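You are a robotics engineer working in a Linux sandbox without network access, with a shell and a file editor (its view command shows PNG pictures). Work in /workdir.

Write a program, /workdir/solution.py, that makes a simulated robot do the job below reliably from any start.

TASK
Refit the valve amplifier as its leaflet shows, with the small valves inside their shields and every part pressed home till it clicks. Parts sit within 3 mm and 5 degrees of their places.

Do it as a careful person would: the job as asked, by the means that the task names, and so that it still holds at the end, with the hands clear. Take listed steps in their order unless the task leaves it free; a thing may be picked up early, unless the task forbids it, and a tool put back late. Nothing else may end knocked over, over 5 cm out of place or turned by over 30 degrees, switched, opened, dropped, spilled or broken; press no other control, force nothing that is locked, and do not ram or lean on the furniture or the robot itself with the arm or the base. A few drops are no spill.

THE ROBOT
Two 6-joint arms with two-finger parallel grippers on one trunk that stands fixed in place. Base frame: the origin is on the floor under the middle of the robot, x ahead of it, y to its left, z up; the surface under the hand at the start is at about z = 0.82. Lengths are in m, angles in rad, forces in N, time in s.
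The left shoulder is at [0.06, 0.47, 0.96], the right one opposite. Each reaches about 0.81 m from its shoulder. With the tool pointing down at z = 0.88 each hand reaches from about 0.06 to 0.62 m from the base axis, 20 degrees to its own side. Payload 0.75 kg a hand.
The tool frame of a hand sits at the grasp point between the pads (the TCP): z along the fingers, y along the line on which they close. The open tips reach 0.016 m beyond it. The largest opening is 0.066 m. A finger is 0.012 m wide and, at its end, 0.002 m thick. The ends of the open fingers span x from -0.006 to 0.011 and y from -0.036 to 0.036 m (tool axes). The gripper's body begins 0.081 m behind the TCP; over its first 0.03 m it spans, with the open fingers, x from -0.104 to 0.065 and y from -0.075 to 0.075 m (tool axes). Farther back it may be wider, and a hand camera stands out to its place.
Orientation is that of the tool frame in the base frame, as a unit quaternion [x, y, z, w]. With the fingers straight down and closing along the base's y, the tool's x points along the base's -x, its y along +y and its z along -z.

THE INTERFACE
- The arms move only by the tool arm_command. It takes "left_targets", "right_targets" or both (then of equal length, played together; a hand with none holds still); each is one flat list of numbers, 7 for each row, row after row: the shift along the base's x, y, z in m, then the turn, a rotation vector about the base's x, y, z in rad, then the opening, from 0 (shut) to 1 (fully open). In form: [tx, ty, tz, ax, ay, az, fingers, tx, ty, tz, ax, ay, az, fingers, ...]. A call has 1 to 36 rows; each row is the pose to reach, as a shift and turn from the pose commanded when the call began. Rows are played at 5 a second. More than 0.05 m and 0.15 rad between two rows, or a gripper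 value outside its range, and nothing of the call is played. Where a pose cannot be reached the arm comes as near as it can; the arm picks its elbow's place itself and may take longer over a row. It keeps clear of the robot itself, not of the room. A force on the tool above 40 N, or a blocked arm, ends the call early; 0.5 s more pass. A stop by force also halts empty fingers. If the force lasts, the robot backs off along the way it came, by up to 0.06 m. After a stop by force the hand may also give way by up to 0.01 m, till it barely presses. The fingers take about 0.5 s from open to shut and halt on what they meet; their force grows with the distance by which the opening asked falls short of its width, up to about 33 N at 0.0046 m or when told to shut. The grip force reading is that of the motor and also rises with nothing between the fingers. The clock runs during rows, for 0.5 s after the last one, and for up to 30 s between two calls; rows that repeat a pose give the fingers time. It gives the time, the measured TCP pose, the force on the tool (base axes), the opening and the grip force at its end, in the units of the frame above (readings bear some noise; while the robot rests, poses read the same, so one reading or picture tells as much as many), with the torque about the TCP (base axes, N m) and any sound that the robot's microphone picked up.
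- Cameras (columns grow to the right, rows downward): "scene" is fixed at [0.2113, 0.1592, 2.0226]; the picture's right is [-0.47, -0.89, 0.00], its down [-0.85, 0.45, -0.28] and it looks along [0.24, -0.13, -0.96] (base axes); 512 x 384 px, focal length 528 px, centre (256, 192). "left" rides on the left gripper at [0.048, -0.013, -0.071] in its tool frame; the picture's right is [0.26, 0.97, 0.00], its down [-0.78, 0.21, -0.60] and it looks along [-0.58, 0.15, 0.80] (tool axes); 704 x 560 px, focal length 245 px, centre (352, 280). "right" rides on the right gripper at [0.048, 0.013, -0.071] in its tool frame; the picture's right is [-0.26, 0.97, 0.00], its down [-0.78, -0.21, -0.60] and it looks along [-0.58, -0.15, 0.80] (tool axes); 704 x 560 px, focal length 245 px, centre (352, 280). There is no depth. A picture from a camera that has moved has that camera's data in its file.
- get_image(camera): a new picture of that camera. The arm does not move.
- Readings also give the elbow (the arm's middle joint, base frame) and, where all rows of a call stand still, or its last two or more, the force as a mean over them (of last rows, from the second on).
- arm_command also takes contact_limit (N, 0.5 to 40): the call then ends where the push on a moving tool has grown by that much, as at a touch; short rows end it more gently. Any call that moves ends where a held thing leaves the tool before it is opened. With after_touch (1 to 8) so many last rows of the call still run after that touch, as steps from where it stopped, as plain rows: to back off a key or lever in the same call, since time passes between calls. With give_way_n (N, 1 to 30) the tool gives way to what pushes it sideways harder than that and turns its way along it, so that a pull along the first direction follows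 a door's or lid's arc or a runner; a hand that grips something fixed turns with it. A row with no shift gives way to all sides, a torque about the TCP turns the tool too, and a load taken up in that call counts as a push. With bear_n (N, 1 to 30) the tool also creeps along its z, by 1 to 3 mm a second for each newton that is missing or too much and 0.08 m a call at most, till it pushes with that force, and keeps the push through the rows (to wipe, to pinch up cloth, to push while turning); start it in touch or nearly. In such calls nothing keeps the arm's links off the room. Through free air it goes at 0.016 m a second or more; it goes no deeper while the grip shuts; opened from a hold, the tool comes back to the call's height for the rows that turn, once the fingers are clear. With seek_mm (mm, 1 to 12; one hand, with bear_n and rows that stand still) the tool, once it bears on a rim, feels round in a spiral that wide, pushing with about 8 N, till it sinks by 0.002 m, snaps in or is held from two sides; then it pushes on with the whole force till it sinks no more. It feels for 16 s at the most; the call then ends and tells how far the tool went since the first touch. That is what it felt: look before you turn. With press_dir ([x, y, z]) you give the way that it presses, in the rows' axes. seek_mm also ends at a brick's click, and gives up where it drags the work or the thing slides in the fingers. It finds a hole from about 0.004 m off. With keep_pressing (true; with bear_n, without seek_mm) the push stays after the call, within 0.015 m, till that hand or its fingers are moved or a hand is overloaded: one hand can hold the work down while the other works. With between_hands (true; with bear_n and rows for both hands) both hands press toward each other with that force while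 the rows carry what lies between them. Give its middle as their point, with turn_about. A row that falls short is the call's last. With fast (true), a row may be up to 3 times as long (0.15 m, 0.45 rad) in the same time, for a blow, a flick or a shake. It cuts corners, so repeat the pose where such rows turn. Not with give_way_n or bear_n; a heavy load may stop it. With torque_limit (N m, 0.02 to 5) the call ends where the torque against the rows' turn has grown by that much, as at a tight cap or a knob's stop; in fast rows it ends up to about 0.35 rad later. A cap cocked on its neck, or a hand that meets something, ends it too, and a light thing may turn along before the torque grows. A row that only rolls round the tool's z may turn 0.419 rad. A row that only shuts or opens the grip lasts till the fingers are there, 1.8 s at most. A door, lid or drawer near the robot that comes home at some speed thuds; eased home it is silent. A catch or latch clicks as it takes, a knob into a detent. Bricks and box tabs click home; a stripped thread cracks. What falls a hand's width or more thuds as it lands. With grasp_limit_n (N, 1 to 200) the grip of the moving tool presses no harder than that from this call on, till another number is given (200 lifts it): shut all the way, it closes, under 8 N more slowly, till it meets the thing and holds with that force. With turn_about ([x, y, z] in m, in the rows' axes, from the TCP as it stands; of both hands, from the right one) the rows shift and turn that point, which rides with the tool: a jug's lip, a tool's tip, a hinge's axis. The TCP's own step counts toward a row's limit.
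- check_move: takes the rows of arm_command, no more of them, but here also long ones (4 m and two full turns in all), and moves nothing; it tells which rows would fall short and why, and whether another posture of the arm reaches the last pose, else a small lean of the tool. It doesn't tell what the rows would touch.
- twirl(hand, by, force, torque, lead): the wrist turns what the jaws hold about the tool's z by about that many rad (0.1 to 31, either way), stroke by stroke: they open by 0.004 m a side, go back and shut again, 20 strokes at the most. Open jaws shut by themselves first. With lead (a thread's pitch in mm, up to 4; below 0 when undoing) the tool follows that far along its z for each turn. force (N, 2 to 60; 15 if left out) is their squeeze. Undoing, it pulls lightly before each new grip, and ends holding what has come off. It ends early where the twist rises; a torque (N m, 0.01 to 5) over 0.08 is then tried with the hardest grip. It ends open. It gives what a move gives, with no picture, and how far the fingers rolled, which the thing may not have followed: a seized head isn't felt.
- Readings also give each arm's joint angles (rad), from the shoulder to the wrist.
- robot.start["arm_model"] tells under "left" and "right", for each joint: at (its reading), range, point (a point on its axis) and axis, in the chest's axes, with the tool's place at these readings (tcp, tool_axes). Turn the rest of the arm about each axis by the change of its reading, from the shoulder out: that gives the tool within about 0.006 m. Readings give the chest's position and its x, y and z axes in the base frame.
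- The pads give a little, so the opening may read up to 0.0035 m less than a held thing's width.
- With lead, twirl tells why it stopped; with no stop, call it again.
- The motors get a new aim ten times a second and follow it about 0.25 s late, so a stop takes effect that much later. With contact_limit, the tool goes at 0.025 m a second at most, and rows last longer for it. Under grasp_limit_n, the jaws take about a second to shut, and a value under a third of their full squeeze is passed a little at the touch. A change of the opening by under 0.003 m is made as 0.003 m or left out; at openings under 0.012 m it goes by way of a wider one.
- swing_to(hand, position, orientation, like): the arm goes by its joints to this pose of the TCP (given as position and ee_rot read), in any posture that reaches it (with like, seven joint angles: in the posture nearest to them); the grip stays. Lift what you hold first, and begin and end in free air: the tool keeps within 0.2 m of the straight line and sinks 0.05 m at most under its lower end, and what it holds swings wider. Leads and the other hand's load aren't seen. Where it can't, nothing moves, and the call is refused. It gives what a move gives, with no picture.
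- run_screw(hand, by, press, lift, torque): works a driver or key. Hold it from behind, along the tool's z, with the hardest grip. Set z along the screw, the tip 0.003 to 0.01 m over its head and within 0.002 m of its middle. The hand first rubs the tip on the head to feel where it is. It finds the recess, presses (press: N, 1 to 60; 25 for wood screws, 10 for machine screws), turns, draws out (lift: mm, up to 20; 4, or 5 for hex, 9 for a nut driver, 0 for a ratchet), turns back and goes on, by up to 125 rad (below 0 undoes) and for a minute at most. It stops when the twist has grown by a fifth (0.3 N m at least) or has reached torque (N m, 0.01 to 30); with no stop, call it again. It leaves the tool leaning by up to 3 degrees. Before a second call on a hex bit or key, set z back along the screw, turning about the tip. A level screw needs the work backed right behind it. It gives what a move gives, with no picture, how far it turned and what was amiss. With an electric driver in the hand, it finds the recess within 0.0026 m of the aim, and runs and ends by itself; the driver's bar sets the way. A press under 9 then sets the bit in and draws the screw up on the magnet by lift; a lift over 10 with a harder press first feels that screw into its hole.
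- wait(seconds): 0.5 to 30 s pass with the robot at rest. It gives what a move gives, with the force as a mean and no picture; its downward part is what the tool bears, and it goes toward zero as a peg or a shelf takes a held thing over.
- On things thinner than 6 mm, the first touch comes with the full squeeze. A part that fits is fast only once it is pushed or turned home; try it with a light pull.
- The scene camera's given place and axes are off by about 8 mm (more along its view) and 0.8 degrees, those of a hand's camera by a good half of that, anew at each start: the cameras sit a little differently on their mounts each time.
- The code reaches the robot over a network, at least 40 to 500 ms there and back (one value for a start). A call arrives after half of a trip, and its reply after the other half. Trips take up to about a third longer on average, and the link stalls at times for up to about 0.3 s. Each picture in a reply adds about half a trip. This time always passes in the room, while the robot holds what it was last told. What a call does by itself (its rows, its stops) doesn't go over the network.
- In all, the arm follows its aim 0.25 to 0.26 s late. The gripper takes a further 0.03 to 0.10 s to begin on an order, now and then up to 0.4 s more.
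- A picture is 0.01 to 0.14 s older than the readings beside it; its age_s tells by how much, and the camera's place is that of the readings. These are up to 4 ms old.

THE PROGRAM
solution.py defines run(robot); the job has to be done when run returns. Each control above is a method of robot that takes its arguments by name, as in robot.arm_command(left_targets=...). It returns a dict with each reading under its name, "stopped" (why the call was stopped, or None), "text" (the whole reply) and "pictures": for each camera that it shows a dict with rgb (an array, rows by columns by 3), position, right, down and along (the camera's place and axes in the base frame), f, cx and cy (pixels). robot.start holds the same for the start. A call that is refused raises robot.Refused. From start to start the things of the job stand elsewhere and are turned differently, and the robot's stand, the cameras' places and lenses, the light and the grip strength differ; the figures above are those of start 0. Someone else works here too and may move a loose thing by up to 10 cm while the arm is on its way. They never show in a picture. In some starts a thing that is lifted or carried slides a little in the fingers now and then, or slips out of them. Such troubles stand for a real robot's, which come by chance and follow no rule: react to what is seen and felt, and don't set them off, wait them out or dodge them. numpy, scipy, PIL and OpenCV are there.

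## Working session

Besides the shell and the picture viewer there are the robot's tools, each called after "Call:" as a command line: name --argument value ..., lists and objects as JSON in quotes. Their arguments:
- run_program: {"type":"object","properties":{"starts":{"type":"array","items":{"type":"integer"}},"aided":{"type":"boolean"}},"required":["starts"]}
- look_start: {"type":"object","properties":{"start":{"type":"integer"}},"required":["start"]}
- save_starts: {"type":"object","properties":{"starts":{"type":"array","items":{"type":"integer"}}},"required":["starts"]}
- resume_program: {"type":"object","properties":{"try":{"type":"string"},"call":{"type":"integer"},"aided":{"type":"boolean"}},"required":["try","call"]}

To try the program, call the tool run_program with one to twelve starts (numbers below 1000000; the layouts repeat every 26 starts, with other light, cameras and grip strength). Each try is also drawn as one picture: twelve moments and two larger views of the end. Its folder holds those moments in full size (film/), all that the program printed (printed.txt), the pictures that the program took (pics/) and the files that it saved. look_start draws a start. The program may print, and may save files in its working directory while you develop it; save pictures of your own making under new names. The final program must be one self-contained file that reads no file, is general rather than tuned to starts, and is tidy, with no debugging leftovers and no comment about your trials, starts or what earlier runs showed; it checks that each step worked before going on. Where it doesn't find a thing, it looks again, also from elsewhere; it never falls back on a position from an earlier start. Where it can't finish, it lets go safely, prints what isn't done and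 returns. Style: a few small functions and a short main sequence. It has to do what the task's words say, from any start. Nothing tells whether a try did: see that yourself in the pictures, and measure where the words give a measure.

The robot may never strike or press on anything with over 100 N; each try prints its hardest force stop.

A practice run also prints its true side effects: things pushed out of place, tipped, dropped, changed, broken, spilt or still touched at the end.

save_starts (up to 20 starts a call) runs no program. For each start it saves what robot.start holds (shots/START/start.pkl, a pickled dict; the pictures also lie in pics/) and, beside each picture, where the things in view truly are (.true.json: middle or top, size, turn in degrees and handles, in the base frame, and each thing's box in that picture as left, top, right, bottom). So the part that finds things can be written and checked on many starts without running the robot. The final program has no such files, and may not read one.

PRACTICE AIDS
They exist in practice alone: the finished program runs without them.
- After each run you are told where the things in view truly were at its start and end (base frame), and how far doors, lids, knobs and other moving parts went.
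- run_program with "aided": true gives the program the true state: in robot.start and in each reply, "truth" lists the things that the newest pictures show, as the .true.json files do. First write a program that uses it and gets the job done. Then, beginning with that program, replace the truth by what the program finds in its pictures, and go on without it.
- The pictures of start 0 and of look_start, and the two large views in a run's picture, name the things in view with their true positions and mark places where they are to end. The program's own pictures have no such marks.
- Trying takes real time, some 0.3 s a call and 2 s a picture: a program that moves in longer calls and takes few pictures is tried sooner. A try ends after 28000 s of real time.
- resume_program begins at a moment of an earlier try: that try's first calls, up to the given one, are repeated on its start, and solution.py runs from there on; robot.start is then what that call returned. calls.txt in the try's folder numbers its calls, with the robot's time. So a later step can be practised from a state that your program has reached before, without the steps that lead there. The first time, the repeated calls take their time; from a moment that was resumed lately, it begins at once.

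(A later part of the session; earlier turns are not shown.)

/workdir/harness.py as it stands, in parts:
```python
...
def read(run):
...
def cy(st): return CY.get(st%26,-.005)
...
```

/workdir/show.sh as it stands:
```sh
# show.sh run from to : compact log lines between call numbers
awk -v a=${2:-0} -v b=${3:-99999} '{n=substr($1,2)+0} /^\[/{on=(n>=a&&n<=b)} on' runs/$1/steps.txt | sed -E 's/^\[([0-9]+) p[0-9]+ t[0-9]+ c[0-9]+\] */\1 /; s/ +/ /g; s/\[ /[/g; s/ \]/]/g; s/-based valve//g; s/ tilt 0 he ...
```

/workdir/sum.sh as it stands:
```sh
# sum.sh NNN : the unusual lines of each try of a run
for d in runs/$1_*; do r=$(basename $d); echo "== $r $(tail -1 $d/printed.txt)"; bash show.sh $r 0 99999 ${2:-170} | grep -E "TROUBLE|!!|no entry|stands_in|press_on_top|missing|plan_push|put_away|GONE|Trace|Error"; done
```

```bash
cd /workdir; ls runs/024_start100 | head -20; head -c 1500 runs/024_start100/calls.txt; for d in runs/024_*; do echo $d $(grep -c snap $d/calls.txt) $(grep -c -i -E "thud|pop|crack" $d/calls.txt); cat $d/printed.txt; done; du -sh runs/024_start100
```

```text
calls.txt
film
film.png
pics
printed.txt
solution.py
1 0.9 s swing_to
2 3.2 s arm_command
3 4.3 s swing_to
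4 7.7 s arm_command
5 8.1 s get_image
6 12.9 s arm_command
7 13.2 s get_image
8 15.5 s arm_command
9 15.8 s get_image
10 19.0 s arm_command
11 19.4 s get_image
12 22.4 s arm_command
13 22.8 s get_image
14 25.4 s arm_command
15 25.8 s get_image
16 29.9 s arm_command
17 30.2 s get_image
18 32.8 s arm_command
19 33.2 s get_image
20 36.1 s arm_command
21 36.5 s get_image
22 41.1 s arm_command
23 45.8 s arm_command
24 46.2 s get_image
25 48.4 s arm_command
26 48.8 s get_image
27 52.1 s arm_command
28 52.4 s get_image
29 54.9 s arm_command
30 55.2 s get_image
31 57.5 s arm_command
32 57.9 s get_image
33 61.3 s arm_command
34 61.7 s get_image
35 64.2 s arm_command
36 64.6 s get_image
37 67.4 s arm_command
38 67.8 s get_image
39 71.8 s arm_command
40 75.0 s swing_to
41 76.2 s arm_command
42 77.3 s swing_to
43 78.6 s arm_command
44 82.5 s arm_command
45 82.9 s get_image
46 86.0 s arm_command
47 86.4 s get_image
48 89.5 s arm_command
49 89.9 s get_image
50 92.6 s arm_command
51 93.0 s get_image
52 95.5 s arm_command
53 95.9 s get_image
54 99.1 s arm_command
55 99.5 s get_image
56 102.8 s arm_command
57 103.1 s get_image
58 109.7 s arm_command
59 110.1 s get_image
60 115.6 s arm_command
61 118.0 s arm_command
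62 118.4 s get_image
63 121.3 s arm_command
64 121.7 s get_image
65 124.5 s arm_command
66 124.9 s get_image
67 127.9 s arm_command
68 128.2 s get_image
69 131.8 s arm_command
70 132.1 s get_image
71 138.9 s arm_command
72 139.2runs/024_start100 0 0
runs/024_start101 0 0
Trouble: the fingers missed the cream knob
runs/024_start102 0 0
Trouble: the brown knob is not where it was
runs/024_start103 0 0
runs/024_start104 0 0
runs/024_start105 0 0
Trouble: the valve shield is not where it was
86M	runs/024_start100
```

View /workdir/runs/024_start100/film.png

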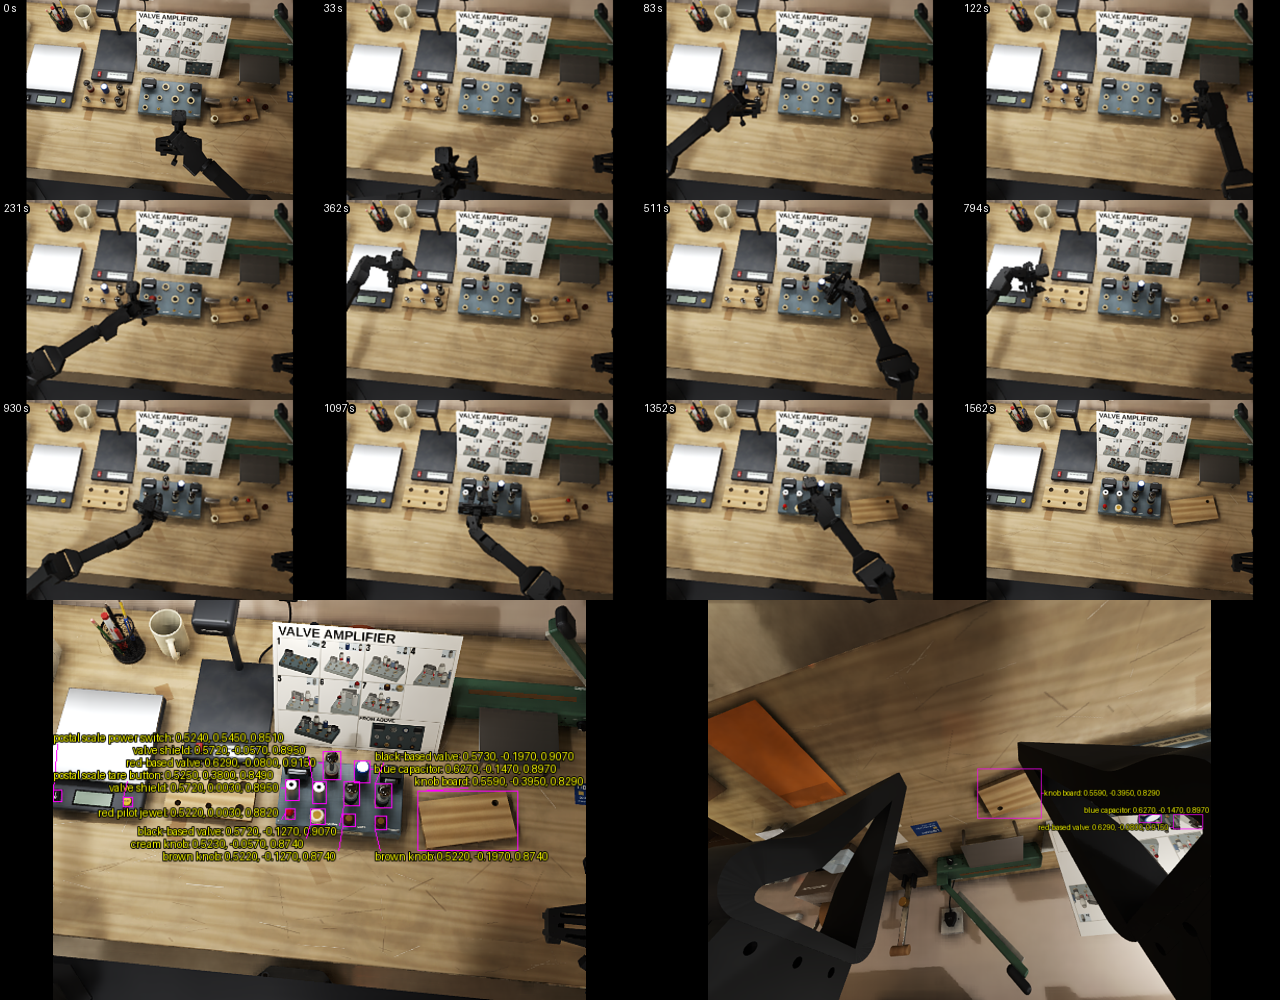

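```bash
cd /workdir && sed -n 1,200p dev.py
```

```text
"""development wrapper: logs what the steps found, beside the truth where aided"""
from harness import *
import core,resource,traceback
from core import MM,UP,norm,unit
def run(robot,main=None):
    R=Logged(robot);st=which_start();S=Fake();S.crew=None;S.al=[];S.way=[];S.fits=[];S.seated=[];S.miss='';S.depth=0;log=open('steps.txt','w');t0=time.time()
    def say(*a): print(f"[{R.n} p{R.np} t{R.state['clock'] if R.state else 0:.0f} c{time.process_time():.0f}]"+' '*S.depth,*a,file=log,flush=True)
    def rel(p): return np.round((p-[*S.crew.bench.room[:2],.82])*1000,1)
    def true(kind,mid):
        T=[t for t in (R.truth or []) if t['name']==kind.name and 'centre' in t]
        if not T: return ''
        e=min(((mid-to_mine(t['centre'],S.crew.bench.room,cy(st)),t['tilt']) for t in T),key=lambda x:norm(x[0]));return f' err {np.round(e[0]*1000,1)} truetilt {e[1]}'
    def P(p): return f"{p.kind.name} {rel(p.middle)} tilt {np.degrees(np.arccos(np.clip(p.axis[2],-1,1))):.0f} head {np.degrees(core.heading(p.axis)):.0f}"
    def H(h): return f"held foot {np.round(h.foot*1000,1)} ang {np.degrees(np.arctan2(h.axis[0],-h.axis[2])):.1f}"
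    def save(tag,**k):
        c=S.crew;b=c.bench;D=lambda p:p and (p.kind.name,p.foot,p.axis)
        R.note('state',tag=tag,**k,arms={a.name:(a.offsets,a.mount,a.aim,a.slack,a.opening,D(a.held)) for a in c.arms},room=b.room,chassis=b.chassis,boards=b.boards,parts=[D(p) for p in b.parts],done=list(b.done))
    def wrap(name,before=None,after=None,nest=0):
        f=getattr(core,name)
        def g(*a,**k):
            if before: before(*a,**k)
            S.depth+=nest
            try: r=f(*a,**k)
            except Exception as e:
                if not isinstance(e,core.Trouble) and not getattr(e,'tb',0): e.tb=1;say('Error',traceback.format_exc(limit=-3))
                if nest and not getattr(e,'said',0): e.said=1;say('TROUBLE',name,e)
                raise
            finally: S.depth-=nest
            if after: after(r,*a,**k)
            return r
        setattr(core,name,g)
    init=core.Crew.__init__
    def crew(s,robot):
        init(s,robot);S.crew=s;R.note('cal',c=s.bench.room,cal={a.name:(a.offsets,a.mount) for a in s.arms});say('chassis',s.bench.room)
    core.Crew.__init__=crew;S.init=lambda c:setattr(S,'crew',c)
    wrap('calibrate',after=lambda r,*a:say('calibrate',r))
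    wrap('fit_part',lambda c,s:(save('step'),say('STEP',s+1,core.LEAFLET[s][0].name)),nest=1)
    wrap('empty_hands',lambda c:save('empty'),nest=1)
    wrap('take_stock',lambda c:say('take_stock'),lambda r,c:(save('stock'),say('boards',{k:np.r_[rel(np.r_[v[:2],.82])[:2],np.degrees(v[2]).round()] for k,v in c.bench.boards.items()}),say('; '.join(P(p).replace(' tilt 0 head 0','').replace('-based valve','') for p in c.bench.parts))),1)
    wrap('find_parts',after=lambda r,*a:r and say('missing',[(P(g),round(s,2)) for g,s in r.values()]))
    wrap('search',after=lambda r,*a:setattr(S,'score',r[1]))
    wrap('look_again',after=lambda r,*a:(save('look',part=(r[0].kind.name,r[0].foot,r[0].axis),count=len(r[1])),shot('look',r[1],[r[0]],r[0].middle,.03+r[0].kind.length/3),say('look',P(r[0]),f'{S.score:.2f}',len(r[1]),'way',*S.way,true(r[0].kind,r[0].middle)),S.way.clear()))
    wrap('last_look',after=lambda r,c,a,p,v:setattr(S,'ll',f'last {np.round((r.middle-p.middle)*1000,1)}'))
    wrap('plan_push',after=lambda r,*a:say('plan_push',round(r[0],1),r[1] and (r[1].name,r[3]*1000)))
    wrap('plan_move',after=lambda r,*a:say('plan',round(r[0],1),r[1].name,H(r[2]),'to',P(r[3])))
    wrap('pick',after=lambda r,c,a,*k:say('picked',f'w {a.width*1000:.1f}',H(a.held),S.miss,S.ll))
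    wrap('track_chassis',after=lambda r,v,b,s:setattr(S,'ch',S.ch+f'ch {np.round((r[0]-b.room)*[1000,1000,57],1)} {r[1]:.2f} '))
    S.ch=''
    def fh(r,v,h,pl,ax,j):
        S.hv=v;m=r[0].carried(pl,ax);say('held',*S.al,np.round(ax@(r[0].foot-h.foot)*1000,1),f'turn {np.degrees(np.arccos(min(1,r[0].axis@h.axis))):.1f} s {r[1]:.2f} tilt {np.degrees(np.arccos(np.clip(m.axis[2],-1,1))):.1f}',true(h.kind,m.middle),S.ch);S.al.clear();S.ch=''
    wrap('fit_held',after=fh)
    def shot(tag,views,things,aim,half=.06):
        ims=[overlay(v,things,aim,half) for v in views[:4]];cv2.imwrite(f'ov_{R.n:03d}_{tag}.jpg',np.hstack(ims))
    S.shot=shot
    def sh(r,c,a,t,at,j):
        if not r: say('unseen',S.ch);S.ch='';return
        h=a.held.carried(*a.pose);b=c.bench
        marks=[core.Part(k,core.on_chassis(b.chassis,[*m[:2],k.seat]),UP) for k,m in b.landmarks()]
        shot('held',S.hv,[h]+marks,h.foot+h.axis*min(.02,h.kind.length/2),.055)
        R.note('hover',arm=a.name,pose=a.pose,held=(h.kind.name,a.held.foot,a.held.axis),chassis=b.chassis,at=at,target=(t.kind.name,t.foot,t.axis))
    wrap('sight_held',after=sh)
    wrap('aligned',after=lambda r,v,*a:S.al.append(np.round((r.place-v.place)*1000,1)))
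    wrap('right_way_round',after=lambda r,v,p:S.way.append(f"{r[1]*np.sign(r[0].axis@p.axis):.2f}"))
    wrap('stands_in_seat',after=lambda r,*a:say('stands_in_seat',r))
    wrap('fit',after=lambda r,*a:S.fits.append(round(float(r[1]),2)))
    wrap('is_seated',after=lambda r,v,b,s:S.seated.append(f"{s+1}:{S.fits[-2]}/{S.fits[-1]}"+'' if r else f"{s+1}:GONE {S.fits[-2]}/{S.fits[-1]}"))
    wrap('inspect',lambda c:S.seated.clear(),lambda r,c:(say('inspect',*S.seated,S.ch),setattr(S,'ch','')))
    settle=core.Arm.settle
    def s2(a,q,tol,point=np.zeros(3),w=np.ones(3)):
        n=R.n;settle(a,q,tol,point,w);p,A=a.forward(q);p2,A2=a.pose;m=(p2+A2@point-p-A@point)*1000
        S.miss=f"settle {R.n-n}x {np.round(m,1)} {np.degrees(norm(core.rotvec(A@A2.T))):.1f}d"
    core.Arm.settle=s2
    wrap('bear_down',after=lambda r,a,q,p,f,d:(f[0]==3 or R.n>S.nb) and (say('bear',f[-1],f'sunk {np.round(np.array(r)*1000,1)}',a.reply[a.name+'_force'],a.heard,S.miss*(f[0]==3)),setattr(S,'nb',R.n)))
    wrap('try_entry',after=lambda r,a,rl,q,s:r or say('no entry',s*1000))
    wrap('put_away',lambda *a:say('put_away'),nest=1)
    wrap('set_down',after=lambda r,*a:say('set down'))
    wrap('press_on_top',after=lambda r,*a:say('press_on_top',r))
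    play=core.Arm.play
    def p2(a,*x,**k):
        old=a.heard;r=play(a,*x,**k);h=a.heard[len(old):].replace('heard: snap','')
        if h or not r: say('!!',a.name,h,(not r) and a.stop[:90])
        return r
    core.Arm.play=p2
    try: (main(R,S) if main else core.run(R))
    except Exception as e: print('EXC',repr(e)[:200]);say(traceback.format_exc(limit=-3))
    print(f"calls {R.n} pics {R.np} cpu {time.process_time():.0f} real {time.time()-t0:.0f} MB {resource.getrusage(0).ru_maxrss//1024}")
```

```bash
cd /workdir && for d in runs/02[023]_*; do echo "$(basename $d)"; grep -E "seated|END|final" $d/steps.txt | head -3 | cut -c1-200; done | head -40
```

```text
020_start28
020_start29
020_start30
020_start33
020_start34
020_start35
022_start36
022_start38
022_start41
022_start43
022_start44
022_start45
023_start46
023_start47
023_start48
023_start49
023_start55
023_start91
```

```bash
cd /workdir && sed -n 1,80p harness.py | cut -c1-220
```

```text
import os
os.environ['OPENBLAS_NUM_THREADS']='1'
import pickle,time,json,glob,numpy as np,cv2
cv2.setNumThreads(1)
np.set_printoptions(precision=2,suppress=True,linewidth=170)
class Logged:
    """wraps the robot and writes each call to log.pkl"""
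    def __init__(s,robot): s._r=robot;s.start=robot.start;s.Refused=robot.Refused;s.f=open('log.pkl','wb');s.n=0;s.np=0;s.truth=robot.start.get('truth');s.state=None
    def note(s,kind,**k): pickle.dump(dict(kind=kind,n=s.n,np=s.np,**k),s.f);s.f.flush()
    def __getattr__(s,name):
        def call(**k):
            s.n+=1;r=getattr(s._r,name)(**k);d={a:b for a,b in r.items() if a!='pictures'}
            if 'clock' in r: s.state={a:b for a,b in d.items() if a not in('truth','text')}
            if r.get('pictures'): s.np+=1;d['pic']={a:b for a,b in r['pictures'][k['camera']].items() if a!='rgb'};d['state']=s.state
            if r.get('truth'): s.truth=r['truth']
            s.note(name,args=k,r=d);return r
        return call
def read(run):
    L=[];f=open(f'/workdir/runs/{run}/log.pkl','rb')
    try:
        while 1:L.append(pickle.load(f))
    except (EOFError,pickle.UnpicklingError): pass
    F=[x for x in sorted(glob.glob(f'/workdir/runs/{run}/pics/*.png'),key=lambda x:int(x.split('/')[-1].split('_')[0])) if '/000_' not in x]
    G=[e for e in L if e['kind']=='get_image']
    if len(F)>len(G) and not F[0].split('/')[-1].startswith('00'): F=F[len(F)-len(G):]
    for e,x in zip(G,F): e['file']=x
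    return L
def rgb(e): return np.ascontiguousarray(cv2.imread(e['file'])[:,:,::-1])
def things(start):
    T={}
    for c in ['scene','left','right']:
        for t in json.load(open(f'/workdir/shots/{start%26}/pics/000_{c}.true.json'))['things']:
            if 'size' in t: T[(t['name'],tuple(t['centre']))]=t
    return list(T.values())
def which_start(): return int(os.getcwd().split('start')[-1].split('_')[0])
class Fake: pass
def calib(run,L):
    R=pickle.load(open('/workdir/v/recal.pkl','rb')) if os.path.exists('/workdir/v/recal.pkl') else {}
    return R.get(run) or [e for e in L if e['kind']=='cal'][-1]
def views(run):
    """calibrated cameras of a run"""
    import core
    L=read(run);cal=calib(run,L);out=[]
    for i,e in enumerate(L):
        if e['kind']!='get_image' or 'file' not in e: continue
        h=e['args']['camera'];P=dict(e['r']['pic'],rgb=rgb(e));cam=core.Camera.of(P);r=Fake();r.start=e['r']['state'];arms={}
        for n in('left','right'):
            a=arms[n]=core.Arm(r,n);a.offsets,a.mount=cal['cal'][n]
        raw=cam
        if h!='scene': a=arms[h];cam=a.true_camera(cam,a.joints-a.offsets,a.offsets,a.mount)
        tag=L[i+1]['tag'] if i+1<len(L) and L[i+1]['kind']=='tag' else None
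        out.append(dict(cam=cam,raw=raw,h=h,arms=arms,tag=tag,file=e['file'],n=e['n'],c=cal['c']))
    return out
def to_mine(p,c,cy):
    import core
    return core.on_chassis(c,np.array(p)-[.58,cy,0])
CY={2:.095,3:-.105,9:-.055,12:-.055,13:-.105,14:-.105,17:-.105,19:.045,22:-.105,23:-.055,25:-.105}
def cy(st): return CY.get(st%26,-.005)
def aim_view(cam,p,half,size=300,up=(0,0,1)):
    """virtual camera looking at p, covering +-half metres"""
    import core
    z=core.unit(p-cam.place);x=core.unit(np.cross(z,up));y=np.cross(z,x);g=np.linspace(-half,half,size)
    return cam.sample(cam.rgb,p+g[None,:,None]*x+g[:,None,None]*y)[:,:,::-1].copy()
def myviews(run):
    import core
    V=views(run);st=int(run.split('start')[1]);import pickle
    for v in V:
        if v['h']=='scene': continue
        a=v['arms'][v['h']];p,A=a.pose;c=v['cam']
        eye=core.Camera(A.T@(c.place-p),A.T@c.axes,c.focal,c.rgb);v['eye']=eye
        v['view']=core.View(c,core.hand_mask(eye,a.width+.001))
    return V
def overlay(cam,things,aim,half,size=360):
    """a picture turned to face a point, with the outlines of things"""
    import core
    z=core.unit(aim-cam.place);x=core.unit(np.cross(z,(0,0,1)));y=np.cross(z,x);d=core.norm(aim-cam.place)
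    im=(255*(aim_view(cam,aim,half,size)/255.)**.7).astype(np.uint8);v=core.Camera(cam.place,np.array([x,y,z]).T,d/half*(size-1)/2,im)
    for k,t in enumerate(things):
        pts=core.appearance(t.kind)[0];s=cam.place-t.middle
        w=int(round(np.arccos(np.clip(core.unit(s)@t.axis,-1,1))/np.pi*45));a=core.unit(np.cross(t.axis,s))
```

```bash
cd /workdir && cat > tend.py <<'E'
from harness import *
import sys,collections
for d in sorted(glob.glob('runs/0[12]*_start*')):
    run=d.split('/')[1]
    if run[:3]<sys.argv[1] or not os.path.exists(d+'/log.pkl'): continue
    L=read(run);st=int(run.split('start')[1].split('_')[0]);last={}
    for e in L:
        T=isinstance(e.get('r'),dict) and e['r'].get('truth')
        for t in T or []:
            if 'centre' in t and 'tilt' in t and abs(t['centre'][0]-.58)<.07 and abs(t['centre'][1]-cy(st))<.12 and t['centre'][2]<.92 and 'chassis' not in t['name']:
                last[(t['name'],round((t['centre'][1]-cy(st)+.125)//.068))]=t
    print(run,' '.join(f"{k[0][:3]}{t['tilt']:.0f}" for k,t in last.items()),[np.round((np.array(t['centre'])-[.58,cy(st),.82])*1000,1) for k,t in last.items() if k[0].startswith('red-')])
E
python tend.py 019
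```

```text
019_start31 red0 blu1 bla0 bla0 sma0 sma0 val0 val0 red0 cre0 bro0 bro0 [array([47., 25., 94.])]
019_start37 red1 blu0 bla1 bla0 sma0 sma1 val0 val0 red0 cre0 bro0 bro0 [array([47., 24., 94.])]
019_start39 red3 blu0 bla1 bla1 sma0 sma0 val0 val0 red0 cre0 bro0 bro0 [array([48., 27., 94.])]
019_start51 red1 blu2 bla0 bla1 sma1 sma1 val0 val0 red0 cre0 bro0 bro0 [array([48., 24., 94.])]
019_start78 red1 blu1 bla1 bla0 sma0 sma1 val0 val0 red0 cre0 bro0 bro0 [array([48., 25., 94.])]
019_start79 red1 blu0 bla0 bla1 sma0 sma0 val0 val0 red0 cre0 bro0 bro0 [array([48., 24., 94.])]
020_start28 red1 blu0 bla1 bla0 sma0 sma0 val0 val0 red0 cre0 bro0 bro0 [array([48., 24., 94.])]
020_start29 red5 blu2 bla1 bla0 sma1 sma0 val0 val0 red0 cre0 bro0 bro0 [array([50., 28., 95.])]
020_start30 red1 blu0 bla1 bla1 sma0 sma1 val0 val0 red0 cre0 bro0 bro0 [array([47., 25., 94.])]
020_start33 red1 blu0 bla2 bla1 sma0 sma1 val0 val0 red0 cre0 bro0 bro0 [array([48., 24., 94.])]
020_start34 red0 blu1 bla0 bla1 sma0 sma0 val0 val0 red0 cre0 bro0 bro0 [array([47., 25., 94.])]
020_start35 red1 blu1 bla0 bla2 sma0 sma0 val0 val0 red0 cre0 bro0 bro0 [array([47., 24., 94.])]
021_start29 red0 [array([47., 25., 94.])]
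022_start36 red2 blu2 bla0 bla1 sma0 sma1 val0 val0 red0 cre0 bro0 bro0 [array([48., 24., 94.])]
022_start38 red1 blu1 bla1 bla1 sma1 sma0 val0 val0 red0 cre0 bro0 bro0 [array([47., 25., 94.])]
022_start41 red0 blu0 bla0 bla0 sma0 sma1 val0 val0 red0 cre0 bro0 bro0 [array([47., 25., 94.])]
022_start43 red1 blu1 bla0 bla1 sma0 sma0 val0 val0 red0 cre0 bro0 bro0 [array([48., 25., 94.])]
022_start44 red0 blu1 bla2 bla1 sma0 sma0 val0 val0 red0 cre0 bro0 bro0 [array([47., 25., 94.])]
022_start45 red0 blu0 bla0 bla1 sma0 sma0 val0 val0 red0 cre0 bro0 bro0 [array([47., 25., 94.])]
023_start46 red0 blu1 bla0 bla0 sma1 sma0 val0 val0 red0 cre0 bro0 bro0 [array([47., 25., 94.])]
023_start47 red0 blu1 bla0 bla2 sma0 sma0 val0 val0 red0 cre0 bro0 bro0 [array([47., 25., 94.])]
023_start48 red0 blu1 bla1 bla3 sma1 sma0 val0 val0 red0 cre0 bro0 bro0 [array([47., 25., 94.])]
023_start49 red1 blu1 bla0 bla1 sma0 sma1 val0 val0 red0 cre0 bro0 bro0 [array([47., 24., 94.])]
023_start55 red0 blu1 bla0 bla0 sma1 sma0 val0 val0 red0 cre0 bro0 bro0 [array([47., 25., 94.])]
023_start91 red0 blu0 bla1 bla1 sma1 sma1 val0 val0 red0 cre0 bro0 bro0 [array([47., 25., 94.])]
```

```bash
cd /workdir && cat mont.py; ls runs/024_start101/pics | head -8; ls runs/024_start101/pics | wc -l; ls runs/024_start101/film; cat runs/024_start101/pics/050_*.json | head -30
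```

```text
import sys,cv2,numpy as np
def mont(ims,cols,out):
    h=max(i.shape[0] for i in ims);w=max(i.shape[1] for i in ims)
    rows=(len(ims)+cols-1)//cols
    M=np.zeros((rows*h,cols*w,3),np.uint8)
    for k,i in enumerate(ims):
        M[k//cols*h:k//cols*h+i.shape[0],k%cols*w:k%cols*w+i.shape[1]]=i
    cv2.imwrite(out,M)
if __name__=='__main__':
    mont([cv2.imread(f) for f in sys.argv[3:]],int(sys.argv[2]),sys.argv[1])
000_left.json
000_left.png
000_right.json
000_right.png
000_scene.json
000_scene.png
006_scene.json
006_scene.png
346
00_0s.png
01_45s.png
02_85s.png
03_180s.png
04_257s.png
05_413s.png
06_575s.png
07_837s.png
08_988s.png
09_1217s.png
10_1434s.png
11_1745s.pngcat: 'runs/024_start101/pics/050_*.json': No such file or directory
```

```bash
cd /workdir && cp solution.py v/solution_024.py && cp stub.py solution.py && cat solution.py && rm -rf runs/020_*/pics runs/021_*/pics
```

```text
import sys; sys.path.insert(0,'/workdir')
from dev import run
```

Call:
run_program --starts '[101,102,105,106,107,108]' --aided true

```text
start 101: the program ran to its end; ended at 1999 s after 778 calls; force stops 0; side effects: none; picture: runs/025_start101/film.png
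truly, at the start (base frame, m): red-based valve middle [0.563, 0.322, 0.878], turned -79.0 degrees; blue capacitor middle [0.577, 0.252, 0.861], turned -79.0 degrees; black-based valve middle [0.591, 0.181, 0.872], turned -79.0 degrees; black-based valve middle [0.535, 0.17, 0.872], turned -79.0 degrees; small valve middle [0.506, 0.311, 0.858], turned -79.0 degrees; small valve middle [0.52, 0.24, 0.858], turned -79.0 degrees; valve shield middle [0.612, -0.34, 0.852], turned 108.0 degrees; valve shield middle [0.44, -0.411, 0.834], turned 173.0 degrees; red pilot jewel middle [0.532, -0.46, 0.829], turned -177.0 degrees; cream knob middle [0.531, -0.262, 0.835], turned 98.0 degrees; brown knob middle [0.484, -0.341, 0.829], turned -14.0 degrees; brown knob middle [0.61, -0.516, 0.829], turned -107.0 degrees; postal scale power switch middle [0.525, 0.595, 0.851], turned to -10.0 degrees (shut -10.0, open 10.0); amplifier chassis middle [0.58, -0.055, 0.864], turned -90.0 degrees; postal scale tare button middle [0.525, 0.43, 0.849], slid to -0.0 (shut 0.0, open 0.003); knob board middle [0.608, -0.36, 0.829], turned -91.0 degrees
truly, at the end (base frame, m): red-based valve middle [0.627, -0.03, 0.914], turned -149.0 degrees; blue capacitor middle [0.627, -0.097, 0.897], turned 59.0 degrees; black-based valve middle [0.573, -0.147, 0.907], turned -56.0 degrees; black-based valve middle [0.572, -0.078, 0.907], turned -149.0 degrees; valve shield middle [0.572, -0.007, 0.895], turned 166.0 degrees; valve shield middle [0.572, 0.053, 0.895], turned 157.0 degrees; red pilot jewel middle [0.522, 0.053, 0.882], turned -132.0 degrees; cream knob middle [0.523, -0.007, 0.874], turned -102.0 degrees; brown knob middle [0.522, -0.077, 0.874], turned -46.0 degrees; brown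 knob middle [0.522, -0.147, 0.874], turned 141.0 degrees; postal scale power switch middle [0.525, 0.595, 0.851], turned to -10.0 degrees (shut -10.0, open 10.0); postal scale tare button middle [0.525, 0.43, 0.849], slid to -0.0 (shut 0.0, open 0.003); knob board middle [0.608, -0.36, 0.829], turned -91.0 degrees; padded envelope middle [0.35, -0.86, 0.827], turned -88.0 degrees; postal scale middle [0.65, 0.51, 0.843], turned -90.0 degrees
truly, parts that move: postal scale power switch turns from -10 (shut) to 10 (open) degrees: -10 at the start, -10 to -10 on the way, -10 at the end; postal scale tare button slides from 0 (shut) to 3 (open) mm: -0 at the start, -0 to -0 on the way, -0 at the end; barcode scanner power switch turns from -10 (shut) to 10 (open) degrees: -10 at the start, -10 to -10 on the way, -10 at the end; impulse sealer timer dial turns from 0 (shut) to 120 (open) degrees: 0 at the start, 0 to 0 on the way, 0 at the end; impulse sealer arm turns from -48 (shut) to 0 (open) degrees: -48 at the start, -48 to -48 on the way, -48 at the end; tape gun tape roll turns from 0 (shut) to 360 (open) degrees: 0 at the start, 0 to 0 on the way, 0 at the end
Trouble: the cream knob is off its place
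calls 778 pics 208 cpu 288 real 3248 MB 426

start 102: the program ran to its end; ended at 1709 s after 705 calls; force stops 0; side effects: none; picture: runs/025_start102/film.png
truly, at the start (base frame, m): red-based valve middle [0.594, 0.342, 0.878], turned -90.0 degrees; blue capacitor middle [0.594, 0.27, 0.861], turned -90.0 degrees; black-based valve middle [0.594, 0.198, 0.872], turned -90.0 degrees; black-based valve middle [0.536, 0.198, 0.872], turned -90.0 degrees; small valve middle [0.536, 0.342, 0.858], turned -90.0 degrees; small valve middle [0.508, 0.387, 0.83], turned 103.0 degrees; valve shield middle [0.679, -0.162, 0.834], turned 87.0 degrees; valve shield middle [0.636, -0.285, 0.87], turned -90.0 degrees; red pilot jewel middle [0.636, -0.357, 0.846], turned -90.0 degrees; cream knob middle [0.578, -0.213, 0.847], turned -90.0 degrees; brown knob middle [0.578, -0.285, 0.847], turned -90.0 degrees; brown knob middle [0.504, -0.376, 0.829], turned -76.0 degrees; padded envelope middle [0.35, -0.81, 0.827], turned -88.0 degrees; thank-you card middle [0.58, -0.71, 0.82], turned -90.0 degrees; postal scale power switch middle [0.525, 0.645, 0.851], turned to -10.0 degrees (shut -10.0, open 10.0); thank-you card middle [0.665, -0.73, 0.82], turned -85.0 degrees
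truly, at the end (base frame, m): red-based valve middle [0.627, 0.019, 0.914], turned -40.0 degrees; blue capacitor middle [0.627, -0.047, 0.897], turned 63.0 degrees; black-based valve middle [0.572, -0.097, 0.907], turned -30.0 degrees; black-based valve middle [0.572, -0.027, 0.907], turned 180.0 degrees; small valve middle [0.572, 0.103, 0.893], turned -130.0 degrees; valve shield middle [0.572, 0.043, 0.895], turned -94.0 degrees; valve shield middle [0.572, 0.103, 0.895], turned -18.0 degrees; red pilot jewel middle [0.522, 0.103, 0.882], turned -127.0 degrees; cream knob middle [0.523, 0.043, 0.874], turned -49.0 degrees; brown knob middle [0.522, -0.027, 0.874], turned -100.0 degrees; brown knob middle [0.522, -0.097, 0.874], turned 169.0 degrees; postal scale tare button middle [0.525, 0.48, 0.849], slid to -0.0 (shut 0.0, open 0.003); postal scale power switch middle [0.525, 0.645, 0.851], turned to -10.0 degrees (shut -10.0, open 10.0); padded envelope middle [0.35, -0.81, 0.827], turned -88.0 degrees; thank-you card middle [0.58, -0.71, 0.82], turned -90.0 degrees; postal scale middle [0.65, 0.56, 0.843], turned -90.0 degrees
truly, parts that move: postal scale power switch turns from -10 (shut) to 10 (open) degrees: -10 at the start, -10 to -10 on the way, -10 at the end; postal scale tare button slides from 0 (shut) to 3 (open) mm: -0 at the start, -0 to -0 on the way, -0 at the end; barcode scanner power switch turns from -10 (shut) to 10 (open) degrees: -10 at the start, -10 to -10 on the way, -10 at the end; impulse sealer timer dial turns from 0 (shut) to 120 (open) degrees: 0 at the start, 0 to 0 on the way, 0 at the end; impulse sealer arm turns from -48 (shut) to 0 (open) degrees: -48 at the start, -48 to -48 on the way, -48 at the end; tape gun tape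 roll turns from 0 (shut) to 360 (open) degrees: 0 at the start, 0 to 0 on the way, 0 at the end
calls 705 pics 163 cpu 228 real 2832 MB 401

start 105: the program ran to its end; ended at 2284 s after 1000 calls; force stops 0; side effects: none; picture: runs/025_start105/film.png
truly, at the start (base frame, m): red-based valve middle [0.587, 0.336, 0.878], turned -97.0 degrees; blue capacitor middle [0.579, 0.264, 0.861], turned -97.0 degrees; black-based valve middle [0.571, 0.193, 0.872], turned -97.0 degrees; black-based valve middle [0.513, 0.2, 0.872], turned -97.0 degrees; small valve middle [0.53, 0.343, 0.858], turned -97.0 degrees; small valve middle [0.476, 0.276, 0.83], turned -120.0 degrees; valve shield middle [0.707, -0.204, 0.834], turned 180.0 degrees; valve shield middle [0.545, -0.162, 0.834], turned 91.0 degrees; red pilot jewel middle [0.589, -0.358, 0.846], turned -91.0 degrees; cream knob middle [0.51, -0.256, 0.847], turned -27.0 degrees; brown knob middle [0.522, -0.403, 0.832], turned 178.0 degrees; brown knob middle [0.513, -0.326, 0.847], turned -96.0 degrees; postal scale power switch middle [0.525, 0.645, 0.851], turned to -10.0 degrees (shut -10.0, open 10.0); knob board middle [0.562, -0.286, 0.829], turned -91.0 degrees; amplifier chassis middle [0.58, -0.005, 0.864], turned -90.0 degrees; postal scale tare button middle [0.525, 0.48, 0.849], slid to -0.0 (shut 0.0, open 0.003)
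truly, at the end (base frame, m): red-based valve middle [0.627, 0.02, 0.914], turned -36.0 degrees; blue capacitor middle [0.627, -0.047, 0.897], turned 44.0 degrees; black-based valve middle [0.573, -0.097, 0.907], turned -19.0 degrees; black-based valve middle [0.573, -0.028, 0.907], turned 163.0 degrees; small valve middle [0.572, 0.103, 0.893], turned -126.0 degrees; small valve middle [0.572, 0.043, 0.893], turned -155.0 degrees; valve shield middle [0.572, 0.103, 0.895], turned -165.0 degrees; valve shield middle [0.572, 0.043, 0.895], turned 151.0 degrees; red pilot jewel middle [0.522, 0.103, 0.882], turned 12.0 degrees; cream knob middle [0.523, 0.043, 0.874], turned 23.0 degrees; brown knob middle [0.522, -0.097, 0.874], turned 173.0 degrees; brown knob middle [0.522, -0.027, 0.874], turned -56.0 degrees; postal scale tare button middle [0.525, 0.48, 0.849], slid to -0.0 (shut 0.0, open 0.003); padded envelope middle [0.35, -0.81, 0.827], turned -88.0 degrees; valve board middle [0.55, 0.267, 0.829], turned -96.0 degrees; knob board middle [0.562, -0.286, 0.829], turned -91.0 degrees
truly, parts that move: postal scale power switch turns from -10 (shut) to 10 (open) degrees: -10 at the start, -10 to -10 on the way, -10 at the end; postal scale tare button slides from 0 (shut) to 3 (open) mm: -0 at the start, -0 to -0 on the way, -0 at the end; barcode scanner power switch turns from -10 (shut) to 10 (open) degrees: -10 at the start, -10 to -10 on the way, -10 at the end; impulse sealer timer dial turns from 0 (shut) to 120 (open) degrees: 0 at the start, 0 to 0 on the way, 0 at the end; impulse sealer arm turns from -48 (shut) to 0 (open) degrees: -48 at the start, -48 to -48 on the way, -48 at the end
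Trouble: the valve shield is not where it was
Trouble: the valve shield does not go in
calls 1000 pics 263 cpu 375 real 3814 MB 511

start 106: the program ran to its end; ended at 1439 s after 656 calls; force stops 0; side effects: none; picture: runs/025_start106/film.png
truly, at the start (base frame, m): red-based valve middle [0.569, 0.441, 0.878], turned -94.0 degrees; blue capacitor middle [0.564, 0.369, 0.861], turned -94.0 degrees; black-based valve middle [0.559, 0.297, 0.872], turned -94.0 degrees; black-based valve middle [0.501, 0.301, 0.872], turned -94.0 degrees; small valve middle [0.473, 0.483, 0.83], turned -111.0 degrees; small valve middle [0.506, 0.373, 0.858], turned -94.0 degrees; valve shield middle [0.643, -0.085, 0.852], turned 145.0 degrees; valve shield middle [0.616, -0.18, 0.852], turned -132.0 degrees; red pilot jewel middle [0.636, -0.257, 0.846], turned -90.0 degrees; cream knob middle [0.562, -0.226, 0.847], turned 63.0 degrees; brown knob middle [0.621, -0.221, 0.847], turned -8.0 degrees; brown knob middle [0.588, -0.279, 0.847], turned -64.0 degrees; padded envelope middle [0.35, -0.71, 0.827], turned -88.0 degrees; thank-you card middle [0.58, -0.61, 0.82], turned -90.0 degrees; postal scale power switch middle [0.525, 0.745, 0.851], turned to -10.0 degrees (shut -10.0, open 10.0); parcel middle [0.31, -0.95, 0.845], turned -100.0 degrees
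truly, at the end (base frame, m): red-based valve middle [0.628, 0.119, 0.914], turned -35.0 degrees; blue capacitor middle [0.627, 0.053, 0.897], turned 1.0 degrees; black-based valve middle [0.572, 0.002, 0.907], turned -25.0 degrees; black-based valve middle [0.572, 0.072, 0.907], turned -134.0 degrees; valve shield middle [0.572, 0.203, 0.895], turned -64.0 degrees; valve shield middle [0.572, 0.143, 0.895], turned 107.0 degrees; red pilot jewel middle [0.522, 0.203, 0.882], turned -94.0 degrees; cream knob middle [0.523, 0.143, 0.874], turned 123.0 degrees; brown knob middle [0.522, 0.003, 0.874], turned 11.0 degrees; brown knob middle [0.522, 0.073, 0.874], turned -115.0 degrees; padded envelope middle [0.35, -0.71, 0.827], turned -88.0 degrees; postal scale tare button middle [0.525, 0.58, 0.849], slid to -0.0 (shut 0.0, open 0.003); valve board middle [0.535, 0.371, 0.829], turned -94.0 degrees; thank-you card middle [0.58, -0.61, 0.82], turned -90.0 degrees; postal scale power switch middle [0.525, 0.745, 0.851], turned to -10.0 degrees (shut -10.0, open 10.0); plastic card middle [0.65, -0.49, 0.82], turned -90.0 degrees
truly, parts that move: postal scale power switch turns from -10 (shut) to 10 (open) degrees: -10 at the start, -10 to -10 on the way, -10 at the end; barcode scanner power switch turns from -10 (shut) to 10 (open) degrees: -10 at the start, -10 to -10 on the way, -10 at the end; postal scale tare button slides from 0 (shut) to 3 (open) mm: -0 at the start, -0 to -0 on the way, -0 at the end; impulse sealer arm turns from -48 (shut) to 0 (open) degrees: -48 at the start, -48 to -48 on the way, -48 at the end; impulse sealer timer dial turns from 0 (shut) to 120 (open) degrees: 0 at the start, 0 to 0 on the way, 0 at the end
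calls 656 pics 150 cpu 209 real 2420 MB 401

start 107: the program ran to its end; ended at 1217 s after 544 calls; force stops 0; side effects: none; picture: runs/025_start107/film.png
truly, at the start (base frame, m): red-based valve middle [0.559, 0.248, 0.878], turned -89.0 degrees; blue capacitor middle [0.56, 0.176, 0.861], turned -89.0 degrees; black-based valve middle [0.562, 0.104, 0.872], turned -89.0 degrees; black-based valve middle [0.504, 0.103, 0.872], turned -89.0 degrees; small valve middle [0.501, 0.247, 0.858], turned -89.0 degrees; small valve middle [0.502, 0.175, 0.858], turned -89.0 degrees; valve shield middle [0.624, -0.311, 0.87], turned -102.0 degrees; valve shield middle [0.609, -0.381, 0.87], turned -102.0 degrees; red pilot jewel middle [0.52, -0.486, 0.829], turned 28.0 degrees; cream knob middle [0.592, -0.43, 0.847], turned -12.0 degrees; brown knob middle [0.552, -0.369, 0.847], turned -102.0 degrees; brown knob middle [0.552, -0.292, 0.847], turned 69.0 degrees; padded envelope middle [0.35, -0.91, 0.827], turned -88.0 degrees; thank-you card middle [0.58, -0.81, 0.82], turned -90.0 degrees; postal scale middle [0.65, 0.46, 0.843], turned -90.0 degrees; plastic card middle [0.65, -0.69, 0.82], turned -90.0 degrees
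truly, at the end (base frame, m): red-based valve middle [0.627, -0.08, 0.914], turned 82.0 degrees; blue capacitor middle [0.626, -0.147, 0.897], turned 11.0 degrees; black-based valve middle [0.572, -0.197, 0.907], turned -59.0 degrees; black-based valve middle [0.572, -0.127, 0.907], turned -139.0 degrees; valve shield middle [0.572, -0.057, 0.895], turned -128.0 degrees; valve shield middle [0.572, 0.003, 0.895], turned -113.0 degrees; red pilot jewel middle [0.522, 0.003, 0.882], turned 151.0 degrees; cream knob middle [0.523, -0.057, 0.874], turned 8.0 degrees; brown knob middle [0.522, -0.127, 0.874], turned -102.0 degrees; brown knob middle [0.522, -0.197, 0.874], turned 57.0 degrees; knob board middle [0.581, -0.375, 0.829], turned -102.0 degrees; postal scale middle [0.65, 0.46, 0.843], turned -90.0 degrees
truly, parts that move: barcode scanner power switch turns from -10 (shut) to 10 (open) degrees: -10 at the start, -10 to -10 on the way, -10 at the end; impulse sealer arm turns from -48 (shut) to 0 (open) degrees: -48 at the start, -48 to -48 on the way, -48 at the end; postal scale tare button slides from 0 (shut) to 3 (open) mm: -0 at the start, -0 to -0 on the way, -0 at the end; postal scale power switch turns from -10 (shut) to 10 (open) degrees: -10 at the start, -10 to -10 on the way, -10 at the end; impulse sealer timer dial turns from 0 (shut) to 120 (open) degrees: 0 at the start, 0 to 0 on the way, 0 at the end
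calls 544 pics 126 cpu 158 real 2029 MB 400

start 108: the program ran to its end; ended at 1532 s after 601 calls; force stops 0; side effects: none; picture: runs/025_start108/film.png
truly, at the start (base frame, m): red-based valve middle [0.573, 0.349, 0.878], turned -93.0 degrees; blue capacitor middle [0.569, 0.277, 0.861], turned -93.0 degrees; black-based valve middle [0.565, 0.205, 0.872], turned -93.0 degrees; black-based valve middle [0.507, 0.209, 0.872], turned -93.0 degrees; small valve middle [0.515, 0.352, 0.858], turned -93.0 degrees; small valve middle [0.511, 0.28, 0.858], turned -93.0 degrees; valve shield middle [0.62, -0.208, 0.87], turned -94.0 degrees; valve shield middle [0.608, -0.292, 0.852], turned -148.0 degrees; red pilot jewel middle [0.61, -0.351, 0.846], turned -94.0 degrees; cream knob middle [0.54, -0.225, 0.847], turned -156.0 degrees; brown knob middle [0.557, -0.275, 0.847], turned -94.0 degrees; brown knob middle [0.55, -0.424, 0.832], turned -159.0 degrees; padded envelope middle [0.35, -0.81, 0.827], turned -88.0 degrees; thank-you card middle [0.58, -0.71, 0.82], turned -90.0 degrees; valve board middle [0.54, 0.279, 0.829], turned -93.0 degrees; amplifier chassis middle [0.58, -0.005, 0.864], turned -90.0 degrees
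truly, at the end (base frame, m): red-based valve middle [0.627, 0.02, 0.914], turned -43.0 degrees; blue capacitor middle [0.627, -0.047, 0.897], turned -17.0 degrees; black-based valve middle [0.572, -0.098, 0.907], turned -133.0 degrees; black-based valve middle [0.572, -0.027, 0.907], turned -34.0 degrees; small valve middle [0.572, 0.103, 0.893], turned -113.0 degrees; valve shield middle [0.572, 0.103, 0.895], turned -48.0 degrees; valve shield middle [0.572, 0.043, 0.895], turned -160.0 degrees; red pilot jewel middle [0.522, 0.103, 0.882], turned -21.0 degrees; cream knob middle [0.523, 0.043, 0.874], turned -106.0 degrees; brown knob middle [0.522, -0.027, 0.874], turned -65.0 degrees; brown knob middle [0.522, -0.097, 0.874], turned -110.0 degrees; postal scale tare button middle [0.525, 0.48, 0.849], slid to -0.0 (shut 0.0, open 0.003); padded envelope middle [0.35, -0.81, 0.827], turned -88.0 degrees; valve board middle [0.54, 0.279, 0.829], turned -93.0 degrees; thank-you card middle [0.58, -0.71, 0.82], turned -90.0 degrees; postal scale middle [0.65, 0.56, 0.843], turned -90.0 degrees
truly, parts that move: postal scale tare button slides from 0 (shut) to 3 (open) mm: -0 at the start, -0 to -0 on the way, -0 at the end; barcode scanner power switch turns from -10 (shut) to 10 (open) degrees: -10 at the start, -10 to -10 on the way, -10 at the end; postal scale power switch turns from -10 (shut) to 10 (open) degrees: -10 at the start, -10 to -10 on the way, -10 at the end; impulse sealer timer dial turns from 0 (shut) to 120 (open) degrees: 0 at the start, 0 to 0 on the way, 0 at the end; impulse sealer arm turns from -48 (shut) to 0 (open) degrees: -48 at the start, -48 to -48 on the way, -48 at the end
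calls 601 pics 137 cpu 184 real 2492 MB 402
```

```bash
cd /workdir; bash sum.sh 025; python tend.py 025
```

```text
== 025_start101 calls 778 pics 208 cpu 288 real 3248 MB 426
76 missing [('cream knob [41.9 371.1 16.1] tilt 90 head 9', np.float64(0.16))]
466 plan_push 1.5 ('right', array([1.27, -27.97, 0.]))
521 TROUBLE fit_part the cream knob is off its place
573 missing [('cream knob [78.5 -177.9 16.1] tilt 90 head 55', np.float64(0.18))]
629 no entry [0. 0. 0.]
== 025_start102 calls 705 pics 163 cpu 228 real 2832 MB 401
302 plan_push 1.2 ('left', array([-27.22, -6.56, 0.]))
413 plan_push inf None
472 no entry [0. 0. 0.]
== 025_start105 calls 1000 pics 263 cpu 375 real 3814 MB 511
76 missing [('shield [107.5 -198.7 24.8] tilt 90 head -81', np.float64(0.11))]
100 missing [('shield [117.8 -208.4 24.8] tilt 90 head 90', np.float64(0.1))]
124 missing [('shield [47.6 -580.3 13.6] tilt 90 head -109', np.float64(0.08))]
403 plan_push 3.1 ('left', array([1.26, 97.99, 0.]))
456 TROUBLE fit_part the shield is not where it was
514 plan_push 10.1 ('right', array([-0.1, -48. , 0.]))
564 no entry [0. 0. 0.]
573 no entry [0. 0. 0.]
586 no entry [-1.91 -1.1 0.]
596 no entry [1.91 1.1 0.]
607 no entry [-1.1 1.91 0.]
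617 no entry [1.1 -1.91 0.]
632 no entry [-3.81 -2.2 0.]
643 no entry [3.81 2.2 0.]
644 TROUBLE fit_part the shield does not go in
646 put_away
748 plan_push 4.0 ('right', array([-47.99, -1.16, 0.]))
== 025_start106 calls 656 pics 150 cpu 209 real 2420 MB 401
252 plan_push 1.5 ('left', array([10.87, 25.8 , 0.]))
536 no entry [0. 0. 0.]
618 no entry [0. 0. 0.]
== 025_start107 calls 544 pics 126 cpu 158 real 2029 MB 400
388 plan_push 1.5 ('right', array([-47.97, 1.6 , 0.]))
== 025_start108 calls 601 pics 137 cpu 184 real 2492 MB 402
392 no entry [0. 0. 0.]
025_start101 red0 blu0 bla1 bla2 sma1 sma0 val0 val0 red0 cre0 bro0 bro0 [array([47., 25., 94.])]
025_start102 red0 blu1 bla0 bla0 sma0 sma0 val0 val0 red0 cre0 bro0 bro0 [array([47., 24., 94.])]
025_start105 red0 blu0 bla1 bla1 sma0 sma0 val0 val0 red0 cre0 bro0 bro0 [array([47., 25., 94.])]
025_start106 red2 blu1 bla1 bla1 sma0 sma1 val0 val0 red0 cre0 bro0 bro0 [array([48., 24., 94.])]
025_start107 red0 blu2 bla1 bla1 sma0 sma1 val0 val0 red0 cre0 bro0 bro0 [array([47., 25., 94.])]
025_start108 red1 blu0 bla0 bla1 sma0 sma0 val0 val0 red0 cre0 bro0 bro0 [array([47., 25., 94.])]
```

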